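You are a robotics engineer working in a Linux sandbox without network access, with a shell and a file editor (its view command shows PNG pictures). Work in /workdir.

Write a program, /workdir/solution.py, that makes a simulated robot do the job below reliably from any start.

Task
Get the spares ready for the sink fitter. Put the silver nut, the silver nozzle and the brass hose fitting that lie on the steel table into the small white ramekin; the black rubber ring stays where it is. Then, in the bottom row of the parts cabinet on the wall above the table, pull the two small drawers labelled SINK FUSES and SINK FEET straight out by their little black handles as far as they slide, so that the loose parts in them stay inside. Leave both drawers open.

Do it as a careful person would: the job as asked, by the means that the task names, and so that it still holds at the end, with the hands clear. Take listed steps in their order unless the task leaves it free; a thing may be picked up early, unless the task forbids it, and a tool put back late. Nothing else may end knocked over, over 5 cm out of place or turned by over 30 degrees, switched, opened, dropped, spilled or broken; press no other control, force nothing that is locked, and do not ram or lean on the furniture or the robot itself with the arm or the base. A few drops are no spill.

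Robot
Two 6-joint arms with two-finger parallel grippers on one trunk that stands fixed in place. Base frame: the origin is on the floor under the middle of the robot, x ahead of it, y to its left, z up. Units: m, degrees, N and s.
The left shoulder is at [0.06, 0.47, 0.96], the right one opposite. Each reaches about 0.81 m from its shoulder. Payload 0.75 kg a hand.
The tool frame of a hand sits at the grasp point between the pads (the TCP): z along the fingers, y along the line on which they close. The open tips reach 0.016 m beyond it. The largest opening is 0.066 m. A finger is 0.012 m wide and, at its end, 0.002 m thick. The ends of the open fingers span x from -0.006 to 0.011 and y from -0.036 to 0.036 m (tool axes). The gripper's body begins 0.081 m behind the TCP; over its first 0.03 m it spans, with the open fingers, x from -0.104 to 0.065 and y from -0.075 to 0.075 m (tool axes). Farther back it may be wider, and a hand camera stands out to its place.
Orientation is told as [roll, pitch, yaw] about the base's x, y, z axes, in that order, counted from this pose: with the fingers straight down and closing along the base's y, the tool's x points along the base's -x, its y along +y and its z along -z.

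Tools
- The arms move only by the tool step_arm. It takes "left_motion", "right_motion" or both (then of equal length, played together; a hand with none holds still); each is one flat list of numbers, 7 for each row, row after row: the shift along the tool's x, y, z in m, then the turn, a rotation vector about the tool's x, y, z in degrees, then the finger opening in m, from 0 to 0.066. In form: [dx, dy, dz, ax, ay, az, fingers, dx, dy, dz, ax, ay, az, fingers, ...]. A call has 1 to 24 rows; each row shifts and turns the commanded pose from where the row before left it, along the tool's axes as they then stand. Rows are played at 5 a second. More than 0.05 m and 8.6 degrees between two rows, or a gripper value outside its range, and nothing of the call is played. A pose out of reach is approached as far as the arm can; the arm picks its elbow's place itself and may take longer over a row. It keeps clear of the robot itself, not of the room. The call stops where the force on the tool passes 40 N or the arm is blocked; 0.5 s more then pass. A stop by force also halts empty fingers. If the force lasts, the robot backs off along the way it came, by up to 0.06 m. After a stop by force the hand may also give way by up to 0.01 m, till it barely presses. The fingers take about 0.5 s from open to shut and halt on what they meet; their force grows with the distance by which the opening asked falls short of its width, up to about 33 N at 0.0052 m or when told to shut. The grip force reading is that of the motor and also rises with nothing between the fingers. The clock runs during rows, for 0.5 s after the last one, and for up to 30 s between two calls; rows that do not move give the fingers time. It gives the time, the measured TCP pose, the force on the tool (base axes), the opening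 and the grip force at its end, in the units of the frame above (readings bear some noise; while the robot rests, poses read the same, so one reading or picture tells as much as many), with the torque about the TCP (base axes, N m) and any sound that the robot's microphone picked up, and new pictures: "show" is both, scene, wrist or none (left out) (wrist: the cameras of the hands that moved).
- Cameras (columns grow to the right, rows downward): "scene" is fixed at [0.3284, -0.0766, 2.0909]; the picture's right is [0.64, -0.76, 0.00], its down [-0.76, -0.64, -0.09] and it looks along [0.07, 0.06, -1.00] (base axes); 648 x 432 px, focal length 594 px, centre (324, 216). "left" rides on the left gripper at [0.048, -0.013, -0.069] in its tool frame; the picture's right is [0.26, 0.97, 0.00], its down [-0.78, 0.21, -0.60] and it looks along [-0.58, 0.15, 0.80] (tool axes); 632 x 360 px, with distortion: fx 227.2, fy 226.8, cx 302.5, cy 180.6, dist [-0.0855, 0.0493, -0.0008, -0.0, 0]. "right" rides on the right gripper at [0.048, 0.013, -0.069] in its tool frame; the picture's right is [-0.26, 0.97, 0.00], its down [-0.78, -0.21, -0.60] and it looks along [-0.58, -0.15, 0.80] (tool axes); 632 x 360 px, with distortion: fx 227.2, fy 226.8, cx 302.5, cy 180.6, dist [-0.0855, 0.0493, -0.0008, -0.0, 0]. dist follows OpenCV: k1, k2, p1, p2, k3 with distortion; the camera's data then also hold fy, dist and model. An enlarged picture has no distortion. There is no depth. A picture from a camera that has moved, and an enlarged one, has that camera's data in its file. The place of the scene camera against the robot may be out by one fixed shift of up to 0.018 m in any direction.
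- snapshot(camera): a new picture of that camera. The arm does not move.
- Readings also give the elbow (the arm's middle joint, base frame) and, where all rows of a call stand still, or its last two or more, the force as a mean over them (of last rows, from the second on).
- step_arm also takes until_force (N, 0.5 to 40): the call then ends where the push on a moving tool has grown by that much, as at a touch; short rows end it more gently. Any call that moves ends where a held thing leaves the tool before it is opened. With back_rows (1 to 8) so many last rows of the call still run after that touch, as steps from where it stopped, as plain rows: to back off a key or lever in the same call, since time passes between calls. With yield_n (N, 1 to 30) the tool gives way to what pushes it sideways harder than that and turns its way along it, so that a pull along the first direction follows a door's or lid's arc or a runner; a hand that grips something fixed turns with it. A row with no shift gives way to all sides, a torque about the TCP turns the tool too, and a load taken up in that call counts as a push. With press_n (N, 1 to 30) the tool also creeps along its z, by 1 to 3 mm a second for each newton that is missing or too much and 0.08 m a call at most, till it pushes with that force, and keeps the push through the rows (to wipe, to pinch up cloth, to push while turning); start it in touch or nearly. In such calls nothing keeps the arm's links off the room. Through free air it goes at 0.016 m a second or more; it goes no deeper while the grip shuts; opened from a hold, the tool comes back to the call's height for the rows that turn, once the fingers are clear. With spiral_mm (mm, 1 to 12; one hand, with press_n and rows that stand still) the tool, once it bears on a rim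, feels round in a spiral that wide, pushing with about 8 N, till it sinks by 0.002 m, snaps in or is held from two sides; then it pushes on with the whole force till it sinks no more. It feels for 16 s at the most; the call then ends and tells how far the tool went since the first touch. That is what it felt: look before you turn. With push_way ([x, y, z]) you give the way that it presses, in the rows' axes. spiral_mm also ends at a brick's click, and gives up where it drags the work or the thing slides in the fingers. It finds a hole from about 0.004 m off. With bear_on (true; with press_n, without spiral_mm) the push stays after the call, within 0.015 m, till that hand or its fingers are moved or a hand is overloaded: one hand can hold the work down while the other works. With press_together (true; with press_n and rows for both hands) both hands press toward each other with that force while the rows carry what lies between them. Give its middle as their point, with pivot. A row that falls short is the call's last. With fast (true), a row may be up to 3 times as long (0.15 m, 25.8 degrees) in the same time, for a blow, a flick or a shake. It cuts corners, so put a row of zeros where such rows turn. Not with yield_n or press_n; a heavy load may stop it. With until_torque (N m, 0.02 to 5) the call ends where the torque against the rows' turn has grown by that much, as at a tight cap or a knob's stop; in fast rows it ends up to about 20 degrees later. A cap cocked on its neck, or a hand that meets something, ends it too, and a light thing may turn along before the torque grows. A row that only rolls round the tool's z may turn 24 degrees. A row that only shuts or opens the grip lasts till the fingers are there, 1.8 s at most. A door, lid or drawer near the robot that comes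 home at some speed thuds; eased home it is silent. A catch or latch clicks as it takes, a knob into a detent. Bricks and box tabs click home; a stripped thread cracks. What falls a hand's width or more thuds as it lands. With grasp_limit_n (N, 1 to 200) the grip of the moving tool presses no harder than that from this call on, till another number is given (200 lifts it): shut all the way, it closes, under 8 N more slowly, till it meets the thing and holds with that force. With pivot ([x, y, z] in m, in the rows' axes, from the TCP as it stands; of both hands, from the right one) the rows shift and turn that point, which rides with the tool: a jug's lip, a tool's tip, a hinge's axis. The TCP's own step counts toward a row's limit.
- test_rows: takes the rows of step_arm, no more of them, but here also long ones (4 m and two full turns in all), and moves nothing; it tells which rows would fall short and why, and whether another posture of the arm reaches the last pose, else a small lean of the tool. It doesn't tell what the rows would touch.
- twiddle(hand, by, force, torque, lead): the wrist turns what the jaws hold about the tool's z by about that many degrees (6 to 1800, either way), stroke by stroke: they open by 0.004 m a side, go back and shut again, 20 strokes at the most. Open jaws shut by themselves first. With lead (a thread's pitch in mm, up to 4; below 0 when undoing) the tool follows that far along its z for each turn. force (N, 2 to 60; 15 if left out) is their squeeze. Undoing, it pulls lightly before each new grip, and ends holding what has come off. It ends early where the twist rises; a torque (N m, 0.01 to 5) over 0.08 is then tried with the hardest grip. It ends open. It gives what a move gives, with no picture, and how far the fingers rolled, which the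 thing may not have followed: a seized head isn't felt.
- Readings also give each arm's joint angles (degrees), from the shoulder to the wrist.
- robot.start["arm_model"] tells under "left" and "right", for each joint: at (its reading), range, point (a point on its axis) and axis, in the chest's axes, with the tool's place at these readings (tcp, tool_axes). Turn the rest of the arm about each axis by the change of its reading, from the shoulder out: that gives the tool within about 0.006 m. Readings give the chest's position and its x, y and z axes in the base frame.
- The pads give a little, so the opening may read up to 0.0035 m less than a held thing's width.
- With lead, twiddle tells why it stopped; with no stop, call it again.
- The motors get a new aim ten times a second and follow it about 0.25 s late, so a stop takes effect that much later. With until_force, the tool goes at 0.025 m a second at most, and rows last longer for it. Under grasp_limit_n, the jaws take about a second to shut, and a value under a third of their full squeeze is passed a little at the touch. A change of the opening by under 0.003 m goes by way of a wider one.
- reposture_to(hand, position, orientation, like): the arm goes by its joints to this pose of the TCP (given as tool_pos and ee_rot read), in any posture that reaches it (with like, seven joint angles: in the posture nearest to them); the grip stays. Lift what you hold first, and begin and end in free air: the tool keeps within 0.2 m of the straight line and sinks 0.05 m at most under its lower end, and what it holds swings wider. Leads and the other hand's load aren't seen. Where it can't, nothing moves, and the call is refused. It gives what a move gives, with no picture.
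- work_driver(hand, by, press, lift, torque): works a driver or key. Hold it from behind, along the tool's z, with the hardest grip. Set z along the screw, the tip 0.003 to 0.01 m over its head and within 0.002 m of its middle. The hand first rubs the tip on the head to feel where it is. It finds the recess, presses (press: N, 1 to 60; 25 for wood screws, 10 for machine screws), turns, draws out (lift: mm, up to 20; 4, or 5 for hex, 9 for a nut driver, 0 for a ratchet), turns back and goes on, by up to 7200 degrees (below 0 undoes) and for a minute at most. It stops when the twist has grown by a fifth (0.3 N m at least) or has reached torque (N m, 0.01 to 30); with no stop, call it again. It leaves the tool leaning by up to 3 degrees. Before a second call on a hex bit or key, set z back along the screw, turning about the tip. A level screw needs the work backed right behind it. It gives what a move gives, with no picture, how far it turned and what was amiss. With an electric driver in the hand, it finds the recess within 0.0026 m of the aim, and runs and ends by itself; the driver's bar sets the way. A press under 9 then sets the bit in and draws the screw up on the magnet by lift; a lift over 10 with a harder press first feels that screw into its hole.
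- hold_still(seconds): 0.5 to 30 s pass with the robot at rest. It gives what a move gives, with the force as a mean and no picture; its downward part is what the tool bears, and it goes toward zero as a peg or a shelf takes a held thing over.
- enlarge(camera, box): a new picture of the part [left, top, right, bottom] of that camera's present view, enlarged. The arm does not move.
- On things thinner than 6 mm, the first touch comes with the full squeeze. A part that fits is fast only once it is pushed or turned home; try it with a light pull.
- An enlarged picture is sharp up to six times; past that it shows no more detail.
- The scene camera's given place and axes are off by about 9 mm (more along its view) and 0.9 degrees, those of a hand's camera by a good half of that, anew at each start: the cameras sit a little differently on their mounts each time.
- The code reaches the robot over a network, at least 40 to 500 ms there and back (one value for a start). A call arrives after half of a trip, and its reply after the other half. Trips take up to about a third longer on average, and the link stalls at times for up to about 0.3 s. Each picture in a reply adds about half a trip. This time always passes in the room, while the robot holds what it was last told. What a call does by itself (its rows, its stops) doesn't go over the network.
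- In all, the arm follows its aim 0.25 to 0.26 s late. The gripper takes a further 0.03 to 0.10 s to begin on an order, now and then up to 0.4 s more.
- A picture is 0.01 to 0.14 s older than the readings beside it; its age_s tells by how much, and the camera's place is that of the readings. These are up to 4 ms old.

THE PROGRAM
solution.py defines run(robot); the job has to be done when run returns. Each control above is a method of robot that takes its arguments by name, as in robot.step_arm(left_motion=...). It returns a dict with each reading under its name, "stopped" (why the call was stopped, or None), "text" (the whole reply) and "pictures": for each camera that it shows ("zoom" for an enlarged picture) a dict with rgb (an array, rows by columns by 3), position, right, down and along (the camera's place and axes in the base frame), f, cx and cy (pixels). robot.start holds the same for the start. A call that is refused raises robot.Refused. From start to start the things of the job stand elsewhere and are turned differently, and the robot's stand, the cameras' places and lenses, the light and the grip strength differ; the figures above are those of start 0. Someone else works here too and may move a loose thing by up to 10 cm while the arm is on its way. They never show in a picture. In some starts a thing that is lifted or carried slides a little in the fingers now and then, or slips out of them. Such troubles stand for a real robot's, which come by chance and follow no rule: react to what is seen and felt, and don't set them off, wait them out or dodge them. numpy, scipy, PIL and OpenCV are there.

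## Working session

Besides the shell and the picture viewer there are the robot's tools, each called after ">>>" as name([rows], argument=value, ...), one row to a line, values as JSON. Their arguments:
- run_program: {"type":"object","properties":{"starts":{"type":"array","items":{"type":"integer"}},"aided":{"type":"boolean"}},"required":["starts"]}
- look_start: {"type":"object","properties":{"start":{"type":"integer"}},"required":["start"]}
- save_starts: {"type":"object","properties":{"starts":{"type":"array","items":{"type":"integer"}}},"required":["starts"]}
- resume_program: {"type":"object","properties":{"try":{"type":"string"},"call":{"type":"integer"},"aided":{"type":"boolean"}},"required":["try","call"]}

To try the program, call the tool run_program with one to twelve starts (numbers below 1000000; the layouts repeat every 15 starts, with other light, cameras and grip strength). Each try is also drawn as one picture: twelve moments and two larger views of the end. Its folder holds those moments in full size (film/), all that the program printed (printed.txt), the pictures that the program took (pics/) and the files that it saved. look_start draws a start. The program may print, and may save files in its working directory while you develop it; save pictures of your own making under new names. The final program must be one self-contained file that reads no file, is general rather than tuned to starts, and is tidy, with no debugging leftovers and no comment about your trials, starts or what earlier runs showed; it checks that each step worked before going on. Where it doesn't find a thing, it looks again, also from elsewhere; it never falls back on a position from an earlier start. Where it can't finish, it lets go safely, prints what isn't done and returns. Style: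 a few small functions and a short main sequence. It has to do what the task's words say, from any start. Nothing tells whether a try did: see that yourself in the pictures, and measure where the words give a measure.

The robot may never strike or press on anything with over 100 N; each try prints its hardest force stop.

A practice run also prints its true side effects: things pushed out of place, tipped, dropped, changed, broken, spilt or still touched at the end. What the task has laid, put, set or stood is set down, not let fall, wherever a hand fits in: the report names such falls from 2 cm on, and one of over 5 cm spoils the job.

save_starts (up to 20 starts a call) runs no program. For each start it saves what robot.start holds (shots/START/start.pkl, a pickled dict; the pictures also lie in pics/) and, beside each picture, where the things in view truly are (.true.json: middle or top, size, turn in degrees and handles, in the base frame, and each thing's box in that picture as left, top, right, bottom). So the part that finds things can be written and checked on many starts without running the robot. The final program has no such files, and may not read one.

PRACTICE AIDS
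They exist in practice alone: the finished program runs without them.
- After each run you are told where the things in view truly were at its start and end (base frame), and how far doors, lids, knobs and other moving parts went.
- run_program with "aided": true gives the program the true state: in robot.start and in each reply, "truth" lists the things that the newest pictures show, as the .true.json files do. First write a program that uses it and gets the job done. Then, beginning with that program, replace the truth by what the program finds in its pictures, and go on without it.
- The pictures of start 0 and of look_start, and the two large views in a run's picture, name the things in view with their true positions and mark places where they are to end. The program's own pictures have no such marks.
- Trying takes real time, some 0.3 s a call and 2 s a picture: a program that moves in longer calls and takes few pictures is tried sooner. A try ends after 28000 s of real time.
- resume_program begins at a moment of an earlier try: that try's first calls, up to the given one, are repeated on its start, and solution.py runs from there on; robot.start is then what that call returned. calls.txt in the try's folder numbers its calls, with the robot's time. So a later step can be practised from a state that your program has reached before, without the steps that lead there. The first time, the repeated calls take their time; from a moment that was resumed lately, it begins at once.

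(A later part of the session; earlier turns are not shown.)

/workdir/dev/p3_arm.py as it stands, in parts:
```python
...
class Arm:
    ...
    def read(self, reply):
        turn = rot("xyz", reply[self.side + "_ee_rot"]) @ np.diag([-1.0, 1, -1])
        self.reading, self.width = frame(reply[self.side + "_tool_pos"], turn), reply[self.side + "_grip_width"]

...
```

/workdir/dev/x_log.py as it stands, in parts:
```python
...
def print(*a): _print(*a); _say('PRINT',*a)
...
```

```bash
cd /workdir/dev; sed -n 271,520p p4_job.py; cat x_log.py; cat tr.sh; cat show.py
```

```text
    best = -np.inf, None
    for place in world.places(0.03, 0.05):
        if world.gaps(place[None] + 0.04 * UP)[0] > 0.035:
            poses = holding_over(arm.load, place, turns, TABLE_Z)
            value = np.minimum(ease(arm, poses, JAWS), ease(arm, frame(0.04 * UP) @ poses, JAWS)) - 4 * tilts
            if value.max() > -np.inf:
                pose = poses[value.argmax()]
                worth = value.max() - 3 * length(place - origin) + plan_grip(taker, name, pose @ held)[0]
                best = max(best, (worth, pose), key=lambda plan: plan[0])
    if best[1] is None:
        raise Trouble(f"no place for the {name}")
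    arm.travel(frame(0.04 * UP) @ best[1])
    set_down(arm)


def scout(arms, name):
    """Look for a thing with the hand cameras, first where the scene camera can't see, and tell it from the others."""
    world = arms[0].world
    for place in sorted(world.places(0.1, 0.05), key=world.in_sight):
        plans = {arm: plan_look(arm, place) for arm in arms}
        other, arm = sorted(arms, key=lambda arm: plans[arm][0])
        if plans[arm][0] > -np.inf:
            other.rest()
            arm.travel(plans[arm][1])
            arm.calibrate()
            fit = find(arm, name, place, 0.06)
            rivals = (find(arm, rival, apply(fit.pose, SHAPES[name].middle), 0.025) for rival in ("ring", *PARTS) if rival != name)
            if fit.score > 0.42 and all(rival.merit < fit.merit for rival in rivals):
                return world.note(name, fit.pose)
    raise Trouble(f"the {name} is nowhere to be seen")


def fetch(arms, name):
    """Take a part to the ramekin or, if no arm reaches both, to where the other arm can fetch it."""
    world = arms[0].world
    for thing in ("ramekin", name):
        if thing not in world.things:
            scout(arms, thing)
    if name not in world.things:
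        return
    origin, pose = world.middle(name), world.things[name]
    grips = {arm: plan_grip(arm, name, pose) for arm in arms}
    releases = {arm: plan_release(arm, (name, np.linalg.inv(grips[arm][1]) @ pose), 0.014)[0] for arm in arms}
    relay = max(releases.values()) - 2
    worths = {arm: grips[arm][0] + max(releases[arm], relay) for arm in arms}
    other, arm = sorted(arms, key=worths.get)
    if worths[arm] == -np.inf:
        raise Trouble(f"the {name} or the ramekin is out of reach")
    other.rest()
    with arm.on_trial():
        pick_up(arm, name)
    try:
        if releases[arm] > relay:
            put_in_ramekin(arm)
    finally:
        if arm.load:
            put_on_table(arm, origin, max(arms, key=releases.get))


def stand_clear(arms):
    """Let go of whatever is held, and bring both arms to rest."""
    for arm in arms:
        if arm.load:
            set_down(arm)
        arm.rest()


def stow_parts(arms):
    """Fetch the parts in turn till the scene camera shows none of them left out of the ramekin."""
    world, tries = arms[0].world, dict.fromkeys(PARTS, 5)
    while True:
        stand_clear(arms)
        world.survey()
        name = max(world.left_out(), key=tries.get, default=None)
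        if not tries.get(name):
            return
        tries[name] -= 1
        attempt(fetch, arms, name)


# ---------------------------------------------------------------- the drawers

SWING = 110    # degrees that the hand turns for each metre of pull, which keeps the elbow bent


def handle_grip(world, column, back=0.0, out=0.0):
    """The tool's pose for a handle, from below and from the right; or that pose drawn back and out from the wall."""
    pulled = world.pulled.get(column, 0)
    turn = rot("XZX", [-25, 35 + SWING * pulled, 90])
    return world.room @ frame(handle_place(column, 0, pulled + out), turn) @ frame([-0.003, 0, -0.006 - back])


def fronts_in_view(world, view, column):
    """The shape of the shut drawers that a view shows, from a column on to the left."""
    places = [handle_place(near, row) for near in range(6)[column:column + 3] for row in range(4) if row or near not in world.pulled]
    shown = [place for place, point in zip(places, apply(world.room, places)) if view.shows(point) and not world.hidden(point, view.eye)]
    return drawer_fronts(shown or places, 0.004)


def sight_cabinet(arm, column, reach, tilt):
    """Learn where the hand truly is from the shut drawers that its camera has in view."""
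    world = arm.world
    handle = apply(world.room, handle_place(column))
    view = arm.look(handle, 0.3)
    shape, turns = fronts_in_view(world, view, column), np.radians(tilt) * np.eye(3)
    lever = view.outline(shape, world.room)[0].mean(0) - arm.pose[:3, 3]
    leeway = np.block([[reach * np.eye(3), 0 * turns], [np.cross(turns, lever), turns]])
    fit = view.fit(shape, world.room, leeway, 0.001, 0.004, int(4e6 * reach), 25)
    fit = view.fit(shape, fit.pose, view.leeway(handle, 0.006, 0.01, 3, 3), 0.0006, 0.0015)
    if fit.score < 0.38:
        raise Trouble("the drawer fronts were not made out")
    handle = frame(handle_place(column, 0, world.pulled.get(column, 0)))
    arm.take_bearing(fit.pose @ handle, world.room @ handle, [1, 1, 1])


def find_corner(arm, out):
    """Get the hand's bearing at the cabinet. The drawers look alike, but none lies right of its corner or below it."""
    world = arm.world
    arm.travel(handle_grip(world, 0, 0.06, out))
    arm.calibrate()
    sight_cabinet(arm, 0, 0.075, 14)
    for cell in ((-1, 0), (0, -1)):
        place = apply(world.room, handle_place(*cell))
        view = arm.look(place, 0.3)
        if view.fit(drawer_fronts([handle_place(*cell)], 0.002), world.room, view.leeway(place, 0.004, 0.004), 0.0006, 0.001).score > 0.4:
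            arm.bearings.pop()
            arm.take_bearing(world.room @ frame(handle_place(*cell)), world.room @ frame(handle_place(0)), [1, 1, 1])
    return True


def read_label(arm, column, back):
    """The wanted label that a drawer bears, if any, read from so far back."""
    world = arm.world
    arm.travel(handle_grip(world, column, back, 0.05))
    sight_cabinet(arm, column, 0.03, 6)
    view = arm.look(apply(world.room, handle_place(column, 0.35, FRONT)), 0.06)
    misfit, label = min((label_misfit(view, world.room, handle_place(column), label), label) for label in LABELS)
    return label if misfit < 0.36 else None


def find_drawers(arm):
    """Go along the bottom row, as far as the arm reaches, till the wanted labels are found. Gives their columns."""
    columns = {}
    arm.fingers(OPEN)
    for out, back in ((0.1, 0.06), (0.13, 0.1), (0.08, 0.03)):
        if len(columns) < len(LABELS) and attempt(find_corner, arm, out):
            for column in range(6):
                if len(columns) < len(LABELS) and reachable(arm.joints(handle_grip(arm.world, column, back, 0.05))):
                    columns[attempt(read_label, arm, column, back)] = column
                    columns.pop(None, None)
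    return columns


def grip_handle(arm, column):
    world = arm.world
    arm.travel(handle_grip(world, column, 0.06, 0.05))
    sight_cabinet(arm, column, 0.025, 5)
    for back, out, within in ((0.03, 0.01, 0.004), (0, 0, 0.003)):
        arm.settle(handle_grip(world, column, back, out), within)
        sight_cabinet(arm, column, 0.012, 3)
    arm.settle(handle_grip(world, column), 0.002)
    arm.fingers(0)
    if arm.width < 0.003:
        raise Trouble("the fingers missed the handle")


def draw_out(arm, column):
    """Pull slowly along the runners, stretch by stretch, and then in small steps. True if it felt the stop."""
    world, out = arm.world, arm.world.room[:3, 1]
    shut = arm.pose[:3, 3] @ out - world.pulled.setdefault(column, 0)
    stuck = False
    while not stuck and arm.width > 0.003 and world.pulled[column] < TRAVEL + 0.02:
        before = world.pulled[column]
        step = np.clip(TRAVEL - 0.005 - before, 0.006, 0.035)
        if step > 0.012:
            arm.relax()
        arm.glide(frame(step * out) @ arm.pose @ frame([0, 0, 0], rot("y", SWING * step)), step / 7)
        world.pulled[column] = arm.pose[:3, 3] @ out - shut
        stuck = world.pulled[column] < before + 0.003
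    arm.relax()
    return stuck and arm.width > 0.003


def see_drawer(arm, column):
    """Look whether a drawer is about as far out as the hand felt, and else believe the picture."""
    world = arm.world
    sight_cabinet(arm, column, 0.02, 4)
    view = arm.look(apply(world.room, handle_place(column)), 0.3)
    shape, slide = drawer_fronts([handle_place(column)], 0.001), np.c_[[[0.004], [0.01], [0.004]] * world.room[:3, :3].T, np.zeros((3, 3))]
    fit, = best_of(view.fit(shape, world.room @ frame([0, out, 0]), slide, 0.0006, 0.002) for out in np.arange(0, 0.15, 0.015))
    seen = min((np.linalg.inv(world.room) @ fit.pose)[1, 3], TRAVEL)
    if fit.score > 0.35 and abs(seen - world.pulled[column]) > 0.018:
        world.pulled[column] = seen


def pull_drawer(arm, column):
    """True if the drawer has come to its stop and stays there."""
    arm.fingers(0.032)
    try:
        grip_handle(arm, column)
        at_stop = draw_out(arm, column)
    finally:
        arm.fingers(0.032)
        arm.glide(arm.pose @ frame(-0.05 * UP))
    see_drawer(arm, column)
    return at_stop and arm.world.pulled[column] > TRAVEL - 0.007


def open_drawers(arm):
    """Pull the drawers from left to right, since the hand comes from the right. Gives the labels of the open ones."""
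    columns = find_drawers(arm)
    return [label for label in sorted(columns, key=columns.get, reverse=True)
            if any(attempt(pull_drawer, arm, columns[label]) for _ in range(6))]


# ---------------------------------------------------------------- the job

def attempt(step, *arguments):
    """Gives what a step gives; if it runs into trouble, says so and gives None."""
    try:
        return step(*arguments)
    except Trouble as trouble:
        print(trouble)


def run(robot):
    world = attempt(World, robot)
    if not world:
        print("Not done: the parts are not in the ramekin and the drawers are shut.")
        return
    arms = [Arm(side, world) for side in ("right", "left")]
    attempt(stow_parts, arms)
    attempt(stand_clear, arms)
    opened = [] if arms[0].load else attempt(open_drawers, arms[0]) or []
    attempt(stand_clear, arms)
    undone = [f"the {name} is not in the ramekin" for name in world.left_out()]
    undone += [f"{label} is not fully open" for label in LABELS if label not in opened]
    print("Not done: " + "; ".join(undone) + "." if undone else "All done.")


# ================================================================ development log
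import pickle as _pk, time as _time, traceback as _tb
_NAMES={'nut':'wash arm nut','nozzle':'rinse nozzle','hose fitting':'hose tail','ramekin':'ramekin'}
_LOG=[]; _S={'t':0,'n':0,'truth':{},'reply':None,'view':None}
def _mm(v): return np.round(np.asarray(v)*1000,1)
_OUT=open('trace.txt','w'); _print=print
def _say(*a): _print(f"[{_S['n']:3d} {_S['t']:6.1f}]",*a,flush=True,file=_OUT)
def print(*a): _print(*a); _say('PRINT',*a)
class _Robot:
    def __init__(s,r):
        s.r=r; s.start=r.start; s.Refused=r.Refused; s.note(r.start)
    def note(s,rep):
        _S['t']=rep.get('time',_S['t'])
        for t in rep.get('truth',[]) or []:
            o=_S['truth'].get(t['name']); _S['truth'][t['name']]=t
            if o and 'centre' in t and 'drawer' not in t['name'] and t['name']!=_S.get('held') and length(np.subtract(t['centre'],o['centre']))>0.003:
                _say('   TRUTH MOVED',t['name'],_mm(np.subtract(t['centre'],o['centre'])),'tilt',t.get('tilt'))
    def __getattr__(s,k):
        def f(**kw):
            rep=getattr(s.r,k)(**kw); _S['n']+=1; s.note(rep)
            if k not in('enlarge','snapshot'):
                _S['reply']=rep
                if rep['stopped'] or 'short' in rep['text']: _say('   STOP',rep['stopped'],'|',rep['text'][:300].replace('\n',' / ') if not rep['stopped'] else '')
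                for key in rep:
                    if 'sound' in key and rep[key]: _say('   SOUND',key,rep[key])
            return rep
        return f
def _keep(tag,view,items=(),**kw):
    e=dict(n=_S['n'],tag=tag,jpg=cv2.imencode('.jpg',view.rgb[...,::-1],[1,96])[1],f=view.f,centre=view.centre,pose=view.pose,pts=[view.project(view.outline(sh,p)[0]).astype(np.float16) for sh,p in items],truth=dict(_S['truth']),**kw)
    _LOG.append(e); return len(_LOG)-1
def _wrap(owner,name,after=None,before=None):
    get,put=(owner.get,owner.__setitem__) if isinstance(owner,dict) else (lambda k:getattr(owner,k),lambda k,v:setattr(owner,k,v))
    old=get(name)
    def new(*a,**k):
        c=before(*a,**k) if before else None
        r=old(*a,**k)
        if after: after(r,c,*a,**k)
        return r
    put(name,new)
_G=globals(); _FITS=[]
_wrap(View,'fit',lambda r,c,v,shape,*a,**k:_FITS.append((shape,r)))
def _looked(r,c,*a,**k): _S['view']=r; _S['pose0']=r.pose; _FITS.clear()
_wrap(Arm,'look',_looked); _wrap(World,'table_view',_looked)
def _st(arm):
    r=_S['reply'] or {}
    return f"lead {_mm((arm.aim-arm.reading)[:3,3])} F {r.get(arm.side+'_force')} w {arm.width} bend {np.degrees(inverse(arm.side,arm.reading)[2]):.0f}"
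def _desc(arm,P):
    q=np.degrees(arm.joints(P)); return f"at {_mm(P[:3,3])} pitch {np.degrees(np.arcsin(-P[2,2])):.0f} q {np.round(q)}"
def _seen(kind,fit,arm,name,guess,reach,ok):
    sh=SHAPES[name]
    i=_keep(f"{kind} {name} {fit.score:.2f}{'' if ok else ' NO'}",_S['view'],[(sh,fit.pose)],name=name,guess=guess,fit=fit.pose,hand=arm.pose,q=arm.angles,side=arm.side,width=arm.width,reach=reach,load=arm.load,room=arm.world.room)
    _say(f"  {kind}#{i} {name} r{reach*1000:.0f} score {fit.score:.2f} {'' if ok else 'NONE'} shift {_mm(apply(fit.pose,sh.middle)-apply(guess,sh.middle))} tilt {np.degrees(np.arccos(min(fit.pose[2,2],1))):.1f}")
_wrap(_G,'find',lambda r,c,arm,name,place,reach:_seen('find',r if r.score else best_of([f for _,f in _FITS])[0],arm,name,SHAPES[name].resting(place),reach,r.score))
_wrap(_G,'track',lambda r,c,arm,name,pose,reach,tilt:_seen('load' if tilt>10 else 'track',r,arm,name,pose,reach,1))
def _cal(r,c,arm):
    if c<0.9 and not arm.load:
        i=_keep(f"fingers {_FITS[-1][1].score:.2f}",_S['view'],[(_FITS[-1][0],_FITS[-1][1].pose)])
        _say(f"  calibrate#{i} {arm.side} {_FITS[-1][1].score:.2f} mount {_mm(arm.mount.pose[:3,3])}")
_wrap(Arm,'calibrate',_cal,lambda arm:arm.mount.score)
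def _survey(r,c,w,names=SHAPES):
    i=_keep('survey',_S['view'],[(SHAPES[n],f.pose) for n,f in r.items()],room=w.room,things=dict(w.things))
    def one(n,f):
        p=apply(f.pose,SHAPES[n].middle); t=_S['truth'].get(_NAMES.get(n))
        return f"{n[:4]} {f.score:.2f}"+(' IN' if n in w.stowed and n not in w.things else '')+(f" t{np.degrees(np.arccos(min(1,f.pose[2,2]))):.0f}" if f.pose[2,2]<.97 else '')+(f" e{np.round(_mm(p[:2]-t['centre'][:2]))}" if t else '')
    _say(f"survey#{i} cpu {_time.process_time()-c:.0f}s",'; '.join(one(n,f) for n,f in r.items()),*(['| MISSING',[n for n in names if n not in r]] if len(r)<len(names) else []))
_wrap(World,'survey',_survey,lambda *a:_time.process_time())
_wrap(World,'find_room',lambda r,c,w:_say('room',_mm(w.room[:3,3]),round(np.degrees(np.arctan2(w.room[1,0],w.room[0,0])),1)))
_wrap(Arm,'settle',lambda r,c,arm,goal,*a:_say(f"  settle {r} calls {_S['n']-c} miss {_mm((arm.pose-goal)[:3,3])} deg {degrees_apart(arm.pose,goal):.1f}",_st(arm)),lambda *a:_S['n'])
_wrap(Arm,'travel',lambda r,c,arm,goal,*a:_say(f" travel {arm.side} {_desc(arm,goal)} miss {_mm((arm.pose-goal)[:3,3])}",_st(arm)))
_wrap(Arm,'fingers',lambda r,c,arm,o:_say(f"  fingers {o:.4f} moved {_mm(arm.pose[:3,3]-c)}",_st(arm)),lambda arm,o:arm.pose[:3,3])
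for _n in ('pick_up','put_in_ramekin','put_on_table','set_down','scout','pull_drawer','find_drawers'):
    _wrap(_G,_n,None,lambda arm,*a,_n=_n:_say('==',_n,getattr(arm,'side',''),[x for x in a if isinstance(x,(str,int))]))
def _rel(r,c,arm):
    low=apply(r@arm.load[1],SHAPES[arm.load[0]].hull)[:,2].min()-FLOOR_Z
    _say(f"  release plan fall {low*1000:.0f} slot {_mm((apply(r,arm.load[1][:3,3])-arm.world.middle('ramekin'))[:2])} held {_mm(arm.load[1][:3,3])}",_desc(arm,r))
_wrap(_G,'release_pose',_rel)
_wrap(Arm,'lower',lambda r,c,arm,goal:_say(f"  lower miss {_mm((arm.pose-goal)[:3,3])}",_st(arm)))
def _err(arm): return f"offsets {np.degrees(arm.offsets).round(1)} shift {_mm(arm.shift)}"
_wrap(_G,'spot',lambda r,c,arm,*a:_say("  spot",r,_err(arm)))
_wrap(Arm,'pause',lambda r,c,arm:_say(f"  pause moved {_mm((arm.pose-c)[:3,3])}"),lambda arm:arm.pose)
_wrap(_G,'pick_up',lambda r,c,arm,*a:_say("  picked",_err(arm)))
_wrap(Arm,'fingers',None,lambda arm,o:o==0 and _S.update(held=_NAMES.get(_S.get('want'))))
_wrap(_G,'pick_up',None,lambda arm,name:_S.update(want=name,held=None))
def _letgo(arm):
    n,held=arm.load; T=_S['truth']; w=arm.world
    if _NAMES[n] in T and 'ramekin' in w.things and 'ramekin' in T:
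        t=T[_NAMES[n]]; P=arm.pose@held
        _say(f" LETGO {n} believed {_mm((apply(P,SHAPES[n].middle)-w.middle('ramekin'))[:2])} gap {1000*(apply(P,SHAPES[n].hull)[:,2].min()-FLOOR_Z):.0f} tilt {np.degrees(np.arccos(min(1,P[2,2]))):.0f} true {_mm(np.subtract(t['centre'],T['ramekin']['centre'])[:2])} gap {1000*(t['foot_top_z'][0]-FLOOR_Z):.0f} tilt {t.get('tilt')}")
_wrap(_G,'let_go',lambda *a:_S.update(held=None),_letgo)
_wrap(Arm,'detour',lambda r,c,arm,end:abs(r[15]-(r[0]+r[-1])/2).max()>1e-6 and _say(f"  detour via {np.degrees(r[15]-(r[0]+r[-1])/2).round()} least gap {1000*arm.clearance(r,arm.grip).min():.0f}"))
_wrap(Arm,'glide',lambda r,c,arm,goal,*a:arm.grip==0 and not arm.load and _say(f"   pull {r} moved(room) {_mm((arm.pose-c)[:3,3]@arm.world.room[:3,:3])}",_st(arm)),lambda arm,*a:arm.pose)
def _cab(arm,column,reach,tilt,old=sight_cabinet):
    before=arm.pose
    try: return old(arm,column,reach,tilt)
    finally:
        v=_S['view']; sh,f=_FITS[-1]
        i=_keep(f"cab{column} {f.score:.2f}",v,[(sh,f.pose)],room=arm.world.room,fit=f.pose,hand=before,q=arm.angles,side=arm.side,column=column,pulled=dict(arm.world.pulled))
        _say(f"  cabinet#{i} col {column} score {f.score:.2f} moved(room) {_mm((arm.pose-before)[:3,3]@arm.world.room[:3,:3])} deg {degrees_apart(arm.pose,before):.1f}")
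sight_cabinet=_cab
_wrap(_G,'label_misfit',lambda r,c,v,room,h,text:_say(f"  label#{_keep('label',v,room=room,handle=h) if text==LABELS[0] else ''} {text} {r:.2f}"))
def _meas(r,c,arm,column):
    sh,f=max(_FITS,key=lambda p:p[1].merit); i=_keep(f"out {f.score:.2f}",_S['view'],[(sh,f.pose)])
    _say(f"  drawer#{i} col {column} felt {c} seen {(np.linalg.inv(arm.world.room)@f.pose)[1,3]:.4f} score {f.score:.2f}")
_wrap(_G,'see_drawer',_meas,lambda arm,column:arm.world.pulled.get(column))
_wrap(_G,'draw_out',lambda r,c,arm,column:_say(f"  draw_out {r} felt {(arm.pose-c)[:3,3]@arm.world.room[:3,1]:.4f}",_st(arm)),lambda arm,column:arm.pose)
_wrap(_G,'find_corner',lambda r,c,arm,out:_say(f"  corner last phantom {_FITS[-1][1].score:.2f} {_err(arm)}"))
_wrap(Arm,'back_off',lambda r,c,arm:_S['n']>c[0] and _say(f"  back_off {arm.side} {_mm((arm.pose-c[1])[:3,3])}"),lambda arm:(_S['n'],arm.pose))
_run=run
def run(robot):
    np.set_printoptions(suppress=True,linewidth=250)
    try: _run(_Robot(robot))
    finally:
        import resource; _say('cpu',round(_time.process_time()),'MB',resource.getrusage(0).ru_maxrss//1024); _pk.dump(_LOG,open('log.pkl','wb'))
#!/bin/bash
# tr.sh run from to : compact trace
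awk -v a=${2:-0} -v b=${3:-99999} '{n=$0; sub(/^\[ */,"",n); split(n,x," "); if (x[1]+0>=a && x[1]+0<=b) print}' /workdir/runs/$1/trace.txt | sed -E 's/  */ /g; s/\[ /[/g; s/ \]/]/g; s/ merit [0-9.-]*//; s/^\[([0-9]+) [0-9.]+\]/\1/; s/ up 1.00//g; s/([0-9])\.([] ])/\1\2/g' | cut -c1-260
import sys,pickle,cv2,numpy as np,re,glob
# show.py run regex cols scale [raw]
run=sys.argv[1]; pat=sys.argv[2]; cols=int(sys.argv[3]); sc=float(sys.argv[4]); ims=[]
for d in sorted(glob.glob(f'/workdir/runs/{run}')):
  for k,e in enumerate(pickle.load(open(d+'/log.pkl','rb'))):
    if re.search(pat,f"{k}:{e['tag']}"):
        im=cv2.imdecode(e['jpg'],1); s=sc*632/im.shape[1] if e['tag']=='survey' else sc
        im=cv2.resize(im,None,fx=s,fy=s,interpolation=cv2.INTER_AREA)
        if len(sys.argv)<6:
          for P in e['pts']:
            for u in (P.astype(float)+.5)*s-.5:
                if np.all(abs(u)<5000): cv2.circle(im,(int(u[0]*16),int(u[1]*16)),7,(0,0,255),-1,cv2.LINE_AA,4)
        cv2.putText(im,f"{d.split('start')[-1]} {k}:{e['tag']}",(3,12),0,0.45,(0,255,255),1); ims.append(im)
H=max(i.shape[0] for i in ims);W=max(i.shape[1] for i in ims)
o=np.zeros(((len(ims)+cols-1)//cols*H,cols*W,3),np.uint8)
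for k,im in enumerate(ims): o[k//cols*H:k//cols*H+im.shape[0],k%cols*W:k%cols*W+im.shape[1]]=im
cv2.imwrite('/tmp/m.png',o); print(len(ims),o.shape)
```

```bash
cd /workdir/dev; for d in ../runs/027_*; do echo "## $d"; grep -A8 -E "== put_in_ramekin" $d/trace.txt | grep -E "find#|spot|release plan" | cut -c1-170 | sed -E 's/ +/ /g; s/offsets.*//; s/slot.*pitch/pitch/; s/ q .*//' ; done
```

```text
## ../runs/027_start280
[ 35 58.0] release plan fall 1 pitch 60
[ 37 65.4] find#7 ramekin r20 score 0.50 NONE shift [-1.2 2.6 0.5] tilt 3.3
[ 38 65.4] find#8 ramekin r60 score 0.22 shift [62.7 38.5 6.8] tilt 5.5
[ 38 65.4] spot False 
[ 40 68.6] find#9 ramekin r20 score 0.78 shift [-2.8 4.5 0.3] tilt 0.4
[ 76 126.1] release plan fall 1 pitch 70
[ 78 133.1] find#17 ramekin r20 score 0.63 shift [ 0.3 -0.5 0.6] tilt 0.4
[ 78 133.1] spot True 
[ 79 133.1] release plan fall 1 pitch 70
[114 189.7] release plan fall 1 pitch 50
[117 199.9] find#25 ramekin r20 score 0.55 NONE shift [-1.3 0.8 1.9] tilt 1.5
[118 199.9] find#26 ramekin r60 score 0.55 NONE shift [-1.9 1.1 1.5] tilt 0.3
[118 199.9] spot False 
## ../runs/027_start300
[ 27 50.3] release plan fall 1 pitch 50
[ 29 58.4] find#6 ramekin r20 score 0.51 NONE shift [ 3.4 -6.8 1.7] tilt 0.6
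[ 30 58.4] find#7 ramekin r60 score 0.42 shift [ 4.8 -64.8 21.4] tilt 6.4
[ 30 58.4] spot False 
[ 32 61.6] find#8 ramekin r20 score 0.74 shift [ 2.2 -4.8 1.5] tilt 0.2
[ 65 114.9] release plan fall 15 pitch 50
[ 67 122.6] find#16 ramekin r20 score 0.63 shift [-0.5 0.5 0.5] tilt 0.2
[ 67 122.6] spot True 
[ 68 122.6] release plan fall 15 pitch 50
[108 184.9] release plan fall 2 pitch 50
[110 192.8] find#26 ramekin r20 score 0.62 NONE shift [-0.7 2.2 0.9] tilt 0.5
[111 192.8] find#27 ramekin r60 score 0.61 NONE shift [-0.9 2.4 1.1] tilt 0.6
[111 192.8] spot False 
[113 196.0] find#28 ramekin r20 score 0.75 shift [-1.5 2.9 1.1] tilt 0.3
## ../runs/027_start305
[ 26 62.8] release plan fall 15 pitch 30
[ 28 71.6] find#6 ramekin r20 score 0.45 NONE shift [16.4 -1.9 -2.8] tilt 7.8
[ 29 71.6] find#7 ramekin r60 score 0.55 NONE shift [14.4 2.2 -2.2] tilt 8.4
[ 29 71.6] spot False 
[ 31 76.5] find#8 ramekin r20 score 0.64 shift [-2.5 6.7 -0.2] tilt 0.5
[ 69 151.6] release plan fall 14 pitch 40
[ 71 158.1] find#17 ramekin r20 score 0.73 NONE shift [2.9 0.3 0.2] tilt 0.3
[ 72 158.1] find#18 ramekin r60 score 0.71 NONE shift [3.2 0.1 0. ] tilt 0.1
[ 72 158.1] spot False 
[106 233.5] release plan fall 8 pitch 35
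[108 241.0] find#27 ramekin r20 score 0.52 NONE shift [-1. 0.4 0.8] tilt 0.3
[109 241.0] find#28 ramekin r60 score 0.36 shift [50.6 25.5 13.6] tilt 11.7
[109 241.0] spot False 
## ../runs/027_start307
[ 28 49.4] release plan fall 10 pitch 45
[ 30 56.3] find#6 ramekin r20 score 0.41 NONE shift [ 2.2 -4.9 0.3] tilt 2.0
[ 31 56.3] find#7 ramekin r60 score 0.41 NONE shift [35.1 49.3 14.4] tilt 1.9
[ 31 56.3] spot False 
[ 59 100.8] release plan fall 15 pitch 50
[ 61 107.5] find#13 ramekin r20 score 0.62 NONE shift [ 0.8 -2.2 -0.2] tilt 0.5
[ 62 107.5] find#14 ramekin r60 score 0.58 NONE shift [ 0.6 -2.2 0.2] tilt 0.5
[ 62 107.5] spot False 
[142 252.1] release plan fall 7 pitch 45
[144 258.7] find#31 ramekin r20 score 0.35 NONE shift [ 1.6 -1.8 2. ] tilt 5.5
[145 258.7] find#32 ramekin r60 score 0.29 shift [68.3 26.2 11.3] tilt 14.8
[145 258.7] spot False 
## ../runs/027_start309
[ 32 55.1] release plan fall 11 pitch 35
[ 34 62.6] find#7 ramekin r20 score 0.64 NONE shift [-0.9 0.3 -0.6] tilt 0.5
[ 35 62.6] find#8 ramekin r60 score 0.38 NONE shift [-18. -52.6 21.1] tilt 14.5
[ 35 62.6] spot False 
[ 79 134.7] release plan fall 13 pitch 45
[ 81 141.3] find#18 ramekin r20 score 0.74 shift [-1. -0.8 -0. ] tilt 0.3
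[ 81 141.3] spot True 
[ 82 141.3] release plan fall 9 pitch 50
[154 267.2] release plan fall 6 pitch 40
[156 274.1] find#33 ramekin r20 score 0.56 NONE shift [-1.6 -2.2 -0.1] tilt 0.9
[157 274.1] find#34 ramekin r60 score 0.29 shift [60.3 1. 26.1] tilt 8.0
[157 274.1] spot False 
## ../runs/027_start311
[ 28 62.8] release plan fall 12 pitch 30
[ 30 70.8] find#6 ramekin r20 score 0.42 NONE shift [4.1 4.1 0.5] tilt 5.1
[ 31 70.8] find#7 ramekin r60 score 0.56 shift [ 65. -52.6 -8.1] tilt 19.1
[ 31 70.8] spot False 
[ 68 150.2] release plan fall 16 pitch 40
[ 70 156.3] find#16 ramekin r20 score 0.68 NONE shift [0.9 0.5 0.6] tilt 1.0
[ 71 156.3] find#17 ramekin r60 score 0.66 NONE shift [0. 0.4 0.8] tilt 0.4
[ 71 156.3] spot False 
[113 259.2] release plan fall 6 pitch 40
[115 266.9] find#27 ramekin r20 score 0.62 NONE shift [-0.1 -1. 1.2] tilt 1.0
[116 266.9] find#28 ramekin r60 score 0.61 NONE shift [ 0.5 -0.9 1.2] tilt 0.6
[116 266.9] spot False 
## ../runs/027_start377
[ 27 60.6] release plan fall 12 pitch 35
[ 29 68.8] find#6 ramekin r20 score 0.56 NONE shift [ -0.7 -19. 1. ] tilt 0.7
[ 30 68.8] find#7 ramekin r60 score 0.38 shift [ 31. -33.6 -9.5] tilt 5.2
[ 30 68.8] spot False 
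[ 65 165.7] release plan fall 13 pitch 45
[ 67 173.8] find#17 ramekin r20 score 0.76 NONE shift [ 1.3 -1.3 0.5] tilt 0.7
[ 68 173.8] find#18 ramekin r60 score 0.69 NONE shift [ 1.2 -1.4 0.8] tilt 0.6
[ 68 173.8] spot False 
[102 270.6] release plan fall 7 pitch 40
[104 278.6] find#27 ramekin r20 score 0.56 NONE shift [ 0.8 0.4 -0.3] tilt 0.4
[105 278.6] find#28 ramekin r60 score 0.27 shift [67.9 -9.3 11.3] tilt 11.1
[105 278.6] spot False 
## ../runs/027_start501
[ 35 63.7] release plan fall 15 pitch 30
[ 37 69.9] find#8 ramekin r20 score 0.48 NONE shift [14.7 -7.3 -5.5] tilt 5.3
[ 38 69.9] find#9 ramekin r60 score 0.65 NONE shift [-24.5 -57.2 14.4] tilt 11.4
[ 38 69.9] spot False 
[ 40 73.3] find#10 ramekin r20 score 0.69 shift [-2.4 1.3 -0.2] tilt 0.3
[ 75 129.9] release plan fall 17 pitch 30
[ 77 135.4] find#20 ramekin r20 score 0.69 NONE shift [-3. 1.8 2. ] tilt 1.0
[ 78 135.4] find#21 ramekin r60 score 0.64 NONE shift [-2.6 2.1 2. ] tilt 1.2
[ 78 135.4] spot False 
[114 200.3] release plan fall 9 pitch 40
[116 206.7] find#31 ramekin r20 score 0.66 NONE shift [ 0.3 0.2 -0.1] tilt 0.7
[117 206.7] find#32 ramekin r60 score 0.43 shift [ -8.9 -45. 25.8] tilt 5.7
[117 206.7] spot False 
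```

```bash
cd /workdir/dev; export OMP_NUM_THREADS=1; python3 show.py '027_start3[01][0179]' 'find ramekin .* NO' 5 0.45
```

```text
16 (644, 1420, 3)
```

View /tmp/m.png

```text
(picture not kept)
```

```bash
cd /workdir/dev; for d in ../runs/027_*; do echo "## $d"; awk '/== put_in_ramekin/{p=1} /== pick_up|survey#|== find_dr/{p=0} p' $d/trace.txt | grep -E "find#|track#|load#|lower|SOUND|PRINT|STOP" | cut -c1-120 | sed -E 's/ +/ /g; s/lead.*//; s/^\[ ?[0-9]+ [0-9.]+\]//' | head -8; done
```

```text
## ../runs/027_start280
 find#7 ramekin r20 score 0.50 NONE shift [-1.2 2.6 0.5] tilt 3.3
 find#8 ramekin r60 score 0.22 shift [62.7 38.5 6.8] tilt 5.5
 find#9 ramekin r20 score 0.78 shift [-2.8 4.5 0.3] tilt 0.4
 load#10 nut r10 score 0.56 shift [ 0.4 -0.1 -0.5] tilt 3.5
 track#11 ramekin r10 score 0.49 shift [ 1.2 -1.5 0.3] tilt 1.1
 lower miss [ 0.9 -0.9 -1.4] 
 find#17 ramekin r20 score 0.63 shift [ 0.3 -0.5 0.6] tilt 0.4
 load#18 nozzle r10 score 0.55 shift [ 0.4 0.1 -1. ] tilt 19.3
## ../runs/027_start300
 find#6 ramekin r20 score 0.51 NONE shift [ 3.4 -6.8 1.7] tilt 0.6
 find#7 ramekin r60 score 0.42 shift [ 4.8 -64.8 21.4] tilt 6.4
 find#8 ramekin r20 score 0.74 shift [ 2.2 -4.8 1.5] tilt 0.2
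 load#9 nut r10 score 0.61 shift [-1.1 1.1 -0.8] tilt 6.5
 track#10 ramekin r10 score 0.49 shift [ 1.5 -2.6 0.6] tilt 0.4
 lower miss [-0.4 -2.3 2. ] 
 find#16 ramekin r20 score 0.63 shift [-0.5 0.5 0.5] tilt 0.2
 load#17 nozzle r10 score 0.56 shift [ 0.1 0.2 -0.2] tilt 0.4
## ../runs/027_start305
 find#6 ramekin r20 score 0.45 NONE shift [16.4 -1.9 -2.8] tilt 7.8
 find#7 ramekin r60 score 0.55 NONE shift [14.4 2.2 -2.2] tilt 8.4
 find#8 ramekin r20 score 0.64 shift [-2.5 6.7 -0.2] tilt 0.5
 load#9 nut r10 score 0.47 shift [-1.1 1.5 0.7] tilt 5.4
 track#10 ramekin r10 score 0.60 shift [ 0.4 -0.7 1.5] tilt 1.3
 lower miss [-0. 0.7 -1.1] 
 find#17 ramekin r20 score 0.73 NONE shift [2.9 0.3 0.2] tilt 0.3
 find#18 ramekin r60 score 0.71 NONE shift [3.2 0.1 0. ] tilt 0.1
## ../runs/027_start307
 find#6 ramekin r20 score 0.41 NONE shift [ 2.2 -4.9 0.3] tilt 2.0
 find#7 ramekin r60 score 0.41 NONE shift [35.1 49.3 14.4] tilt 1.9
 STOP stopped in row 6 (left hand): the held thing left the tool; the commanded pose is now the measured 
 PRINT the nut slipped out of the fingers
 find#13 ramekin r20 score 0.62 NONE shift [ 0.8 -2.2 -0.2] tilt 0.5
 find#14 ramekin r60 score 0.58 NONE shift [ 0.6 -2.2 0.2] tilt 0.5
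 find#15 ramekin r20 score 0.71 shift [ 0.3 -2.8 0.3] tilt 0.7
 load#16 nozzle r10 score 0.62 shift [-1. 0.6 0.1] tilt 9.5
## ../runs/027_start309
 find#7 ramekin r20 score 0.64 NONE shift [-0.9 0.3 -0.6] tilt 0.5
 find#8 ramekin r60 score 0.38 NONE shift [-18. -52.6 21.1] tilt 14.5
 find#9 ramekin r20 score 0.70 shift [-1.7 -1.4 1.6] tilt 0.9
 load#10 nut r10 score 0.48 shift [ 1.4 -0.6 -0.2] tilt 4.6
 track#11 ramekin r10 score 0.63 shift [ 1.1 0.7 -1.8] tilt 0.2
 lower miss [ 0.4 1.7 -1.4] 
 find#18 ramekin r20 score 0.74 shift [-1. -0.8 -0. ] tilt 0.3
 load#19 nozzle r10 score 0.53 shift [ 0.3 0. -0.2] tilt 8.8
## ../runs/027_start311
 find#6 ramekin r20 score 0.42 NONE shift [4.1 4.1 0.5] tilt 5.1
 find#7 ramekin r60 score 0.56 shift [ 65. -52.6 -8.1] tilt 19.1
 find#8 ramekin r20 score 0.73 shift [-0.5 4.1 0.9] tilt 0.4
 load#9 nut r10 score 0.53 shift [-0.2 -0.1 0.4] tilt 1.1
 track#10 ramekin r10 score 0.55 shift [-0.6 -0.3 0. ] tilt 1.2
 lower miss [-0.3 -0.5 -1.5] 
 find#16 ramekin r20 score 0.68 NONE shift [0.9 0.5 0.6] tilt 1.0
 find#17 ramekin r60 score 0.66 NONE shift [0. 0.4 0.8] tilt 0.4
## ../runs/027_start377
 find#6 ramekin r20 score 0.56 NONE shift [ -0.7 -19. 1. ] tilt 0.7
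 find#7 ramekin r60 score 0.38 shift [ 31. -33.6 -9.5] tilt 5.2
 find#8 ramekin r20 score 0.74 shift [ -0.6 -19.3 1.1] tilt 0.3
 load#9 nut r10 score 0.51 shift [-1.6 0.6 1.4] tilt 3.0
 track#10 ramekin r10 score 0.63 shift [ 0.2 -0.3 0.2] tilt 0.3
 lower miss [ 1.1 -0.3 -1.1] 
 find#17 ramekin r20 score 0.76 NONE shift [ 1.3 -1.3 0.5] tilt 0.7
 find#18 ramekin r60 score 0.69 NONE shift [ 1.2 -1.4 0.8] tilt 0.6
## ../runs/027_start501
 find#8 ramekin r20 score 0.48 NONE shift [14.7 -7.3 -5.5] tilt 5.3
 find#9 ramekin r60 score 0.65 NONE shift [-24.5 -57.2 14.4] tilt 11.4
 find#10 ramekin r20 score 0.69 shift [-2.4 1.3 -0.2] tilt 0.3
 load#11 nut r10 score 0.44 shift [-1.3 0.9 0.5] tilt 9.7
 track#12 ramekin r10 score 0.69 shift [-0.1 0.4 -1.9] tilt 0.3
 lower miss [ 0.3 0.6 -0.2] 
 find#20 ramekin r20 score 0.69 NONE shift [-3. 1.8 2. ] tilt 1.0
 find#21 ramekin r60 score 0.64 NONE shift [-2.6 2.1 2. ] tilt 1.2
```

```bash
cd /workdir/dev; cat p1_model.py p2_sight.py p3_arm.py p4_job.py > /tmp/all.py; python3 -m pyflakes /tmp/all.py 2>&1 | head; python3 - <<'E'
import re,ast,collections
s=open('/tmp/all.py').read()
t=ast.parse(s)
names=[]
for n in ast.walk(t):
    if isinstance(n,(ast.FunctionDef,ast.ClassDef)): names.append(n.name)
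for n in t.body:
    if isinstance(n,ast.Assign):
        for x in ast.walk(n.targets[0]):
            if isinstance(x,ast.Name): names.append(x.id)
for n in names:
    c=len(re.findall(r'\b'+n+r'\b',s))
    if c<2: print('unused',n)
print(collections.Counter(min(len(l)//10*10,140) for l in s.split('\n') if len(l)>100))
for i,l in enumerate(s.split('\n')):
    if len(l)>120: print(i+1,len(l),l.strip()[:200])
for n in ast.walk(t):
    if isinstance(n,ast.FunctionDef) and n.end_lineno-n.lineno>20: print(n.name,n.end_lineno-n.lineno+1)
E
```

```text
python3.13: No module named pyflakes
unused __call__
Counter({110: 56, 100: 48, 120: 22, 130: 7, 140: 1})
26 123 OTHER_ARM = {"left": np.array([[0, -0.65, 0], [0.26, -0.13, 1.35]]), "right": np.array([[0, 0.13, 0], [0.26, 0.65, 1.35]])}
127 121 bend = np.arccos(np.clip((x * x + y * y + z * z - UPPER_ARM ** 2 - FOREARM ** 2) / (2 * UPPER_ARM * FOREARM), -1, 1))
143 124 for x in (0.008 + 0.28 * back, -0.003 - 0.36 * back) for thick in (0, 0.002 + 0.42 * back) for side in (-1, 1)]
230 121 "nozzle": Turned([(9.7, 0), (11, 1.5), (11, 6.3), (9.7, 8.2), (5, 8.2), (7, 9.5), (7, 22.5), (5.5, 24), (2, 24)], 4),
283 123 self.pose = correction @ frame(picture["position"], np.transpose([picture[k] for k in ("right", "down", "along")]))
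319 126 self.fields[key] = self.unexplained[..., None] * (field - (self.backdrop.edges(grain, 0) if self.backdrop else 0))
378 125 around = apply(pose, shape.middle) + 2 * shape.radius * np.c_[np.cos(np.arange(60)), np.sin(np.arange(60)), np.zeros(60)]
428 129 rough = [view.fit(coarse, pose, np.diag([0.25, 0.25, 0.01, 0, 0, 0.05]), 0.002, 0.008, 16000, 8) for pose in guesses]
429 136 fit, = best_of(view.fit(fine, fit.pose, view.leeway(fit.pose[:3, 3] + UP, 0.025, 0.06, 3, 3), 0.001, 0.006, 10000, 30, 0.05)
544 127 things = {name: frame(self.middle("ramekin")) @ pose for name, pose in self.stowed.items() if "ramekin" in self.things}
621 126 return np.c_[(seen - known)[:, :3, 3], Rotation.from_matrix((seen @ np.linalg.inv(known))[:, :3, :3]).as_rotvec()]
623 140 errors = USUAL_ERROR * least_squares(lambda x: np.r_[(weights * misses(USUAL_ERROR * x)).ravel(), x], np.zeros(9), loss="soft_l1").x
640 124 links = [np.linspace(elbow, end, 8, axis=1) for end in (apply(tool, -HAND * UP), (elbow + SHOULDER[self.side]) / 2)]
736 121 """A path of joint angles to `end`: the direct one if it is clear, else a short one by way of a third posture."""
750 130 cost = tight + 5 * max(min(first, last, 0) - gaps.min(), 0) + 0.04 * way[-1] + 0.004 * length(via - (start + end) / 2)
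814 122 GRIP_HEIGHTS = {"nut": (0.0105, 0.0105), "nozzle": (0.0165, 0.013), "hose fitting": (0.0265, 0.0225)}    # highest, lowest
821 124 """The best fit of a thing, however it may lie, within reach of a place; it scores nothing if it is half out of view."""
849 121 arm.take_bearing(fit.pose @ frame(shape.middle), known @ frame(shape.middle), np.multiply([1, 1, 0], upright(known)))
919 123 """The worth and the pose of a steep look at a place, past the fingers; from elsewhere and from farther than before."""
1106 131 rivals = (find(arm, rival, apply(fit.pose, SHAPES[name].middle), 0.025) for rival in ("ring", *PARTS) if rival != name)
1174 133 places = [handle_place(near, row) for near in range(6)[column:column + 3] for row in range(4) if row or near not in world.pulled]
1175 137 shown = [place for place, point in zip(places, apply(world.room, places)) if view.shows(point) and not world.hidden(point, view.eye)]
1204 138 if view.fit(drawer_fronts([handle_place(*cell)], 0.002), world.room, view.leeway(place, 0.004, 0.004), 0.0006, 0.001).score > 0.4:
1268 139 shape, slide = drawer_fronts([handle_place(column)], 0.001), np.c_[[[0.004], [0.01], [0.004]] * world.room[:3, :3].T, np.zeros((3, 3))]
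1269 127 fit, = best_of(view.fit(shape, world.room @ frame([0, out, 0]), slide, 0.0006, 0.002) for out in np.arange(0, 0.15, 0.015))
fetch 25
```

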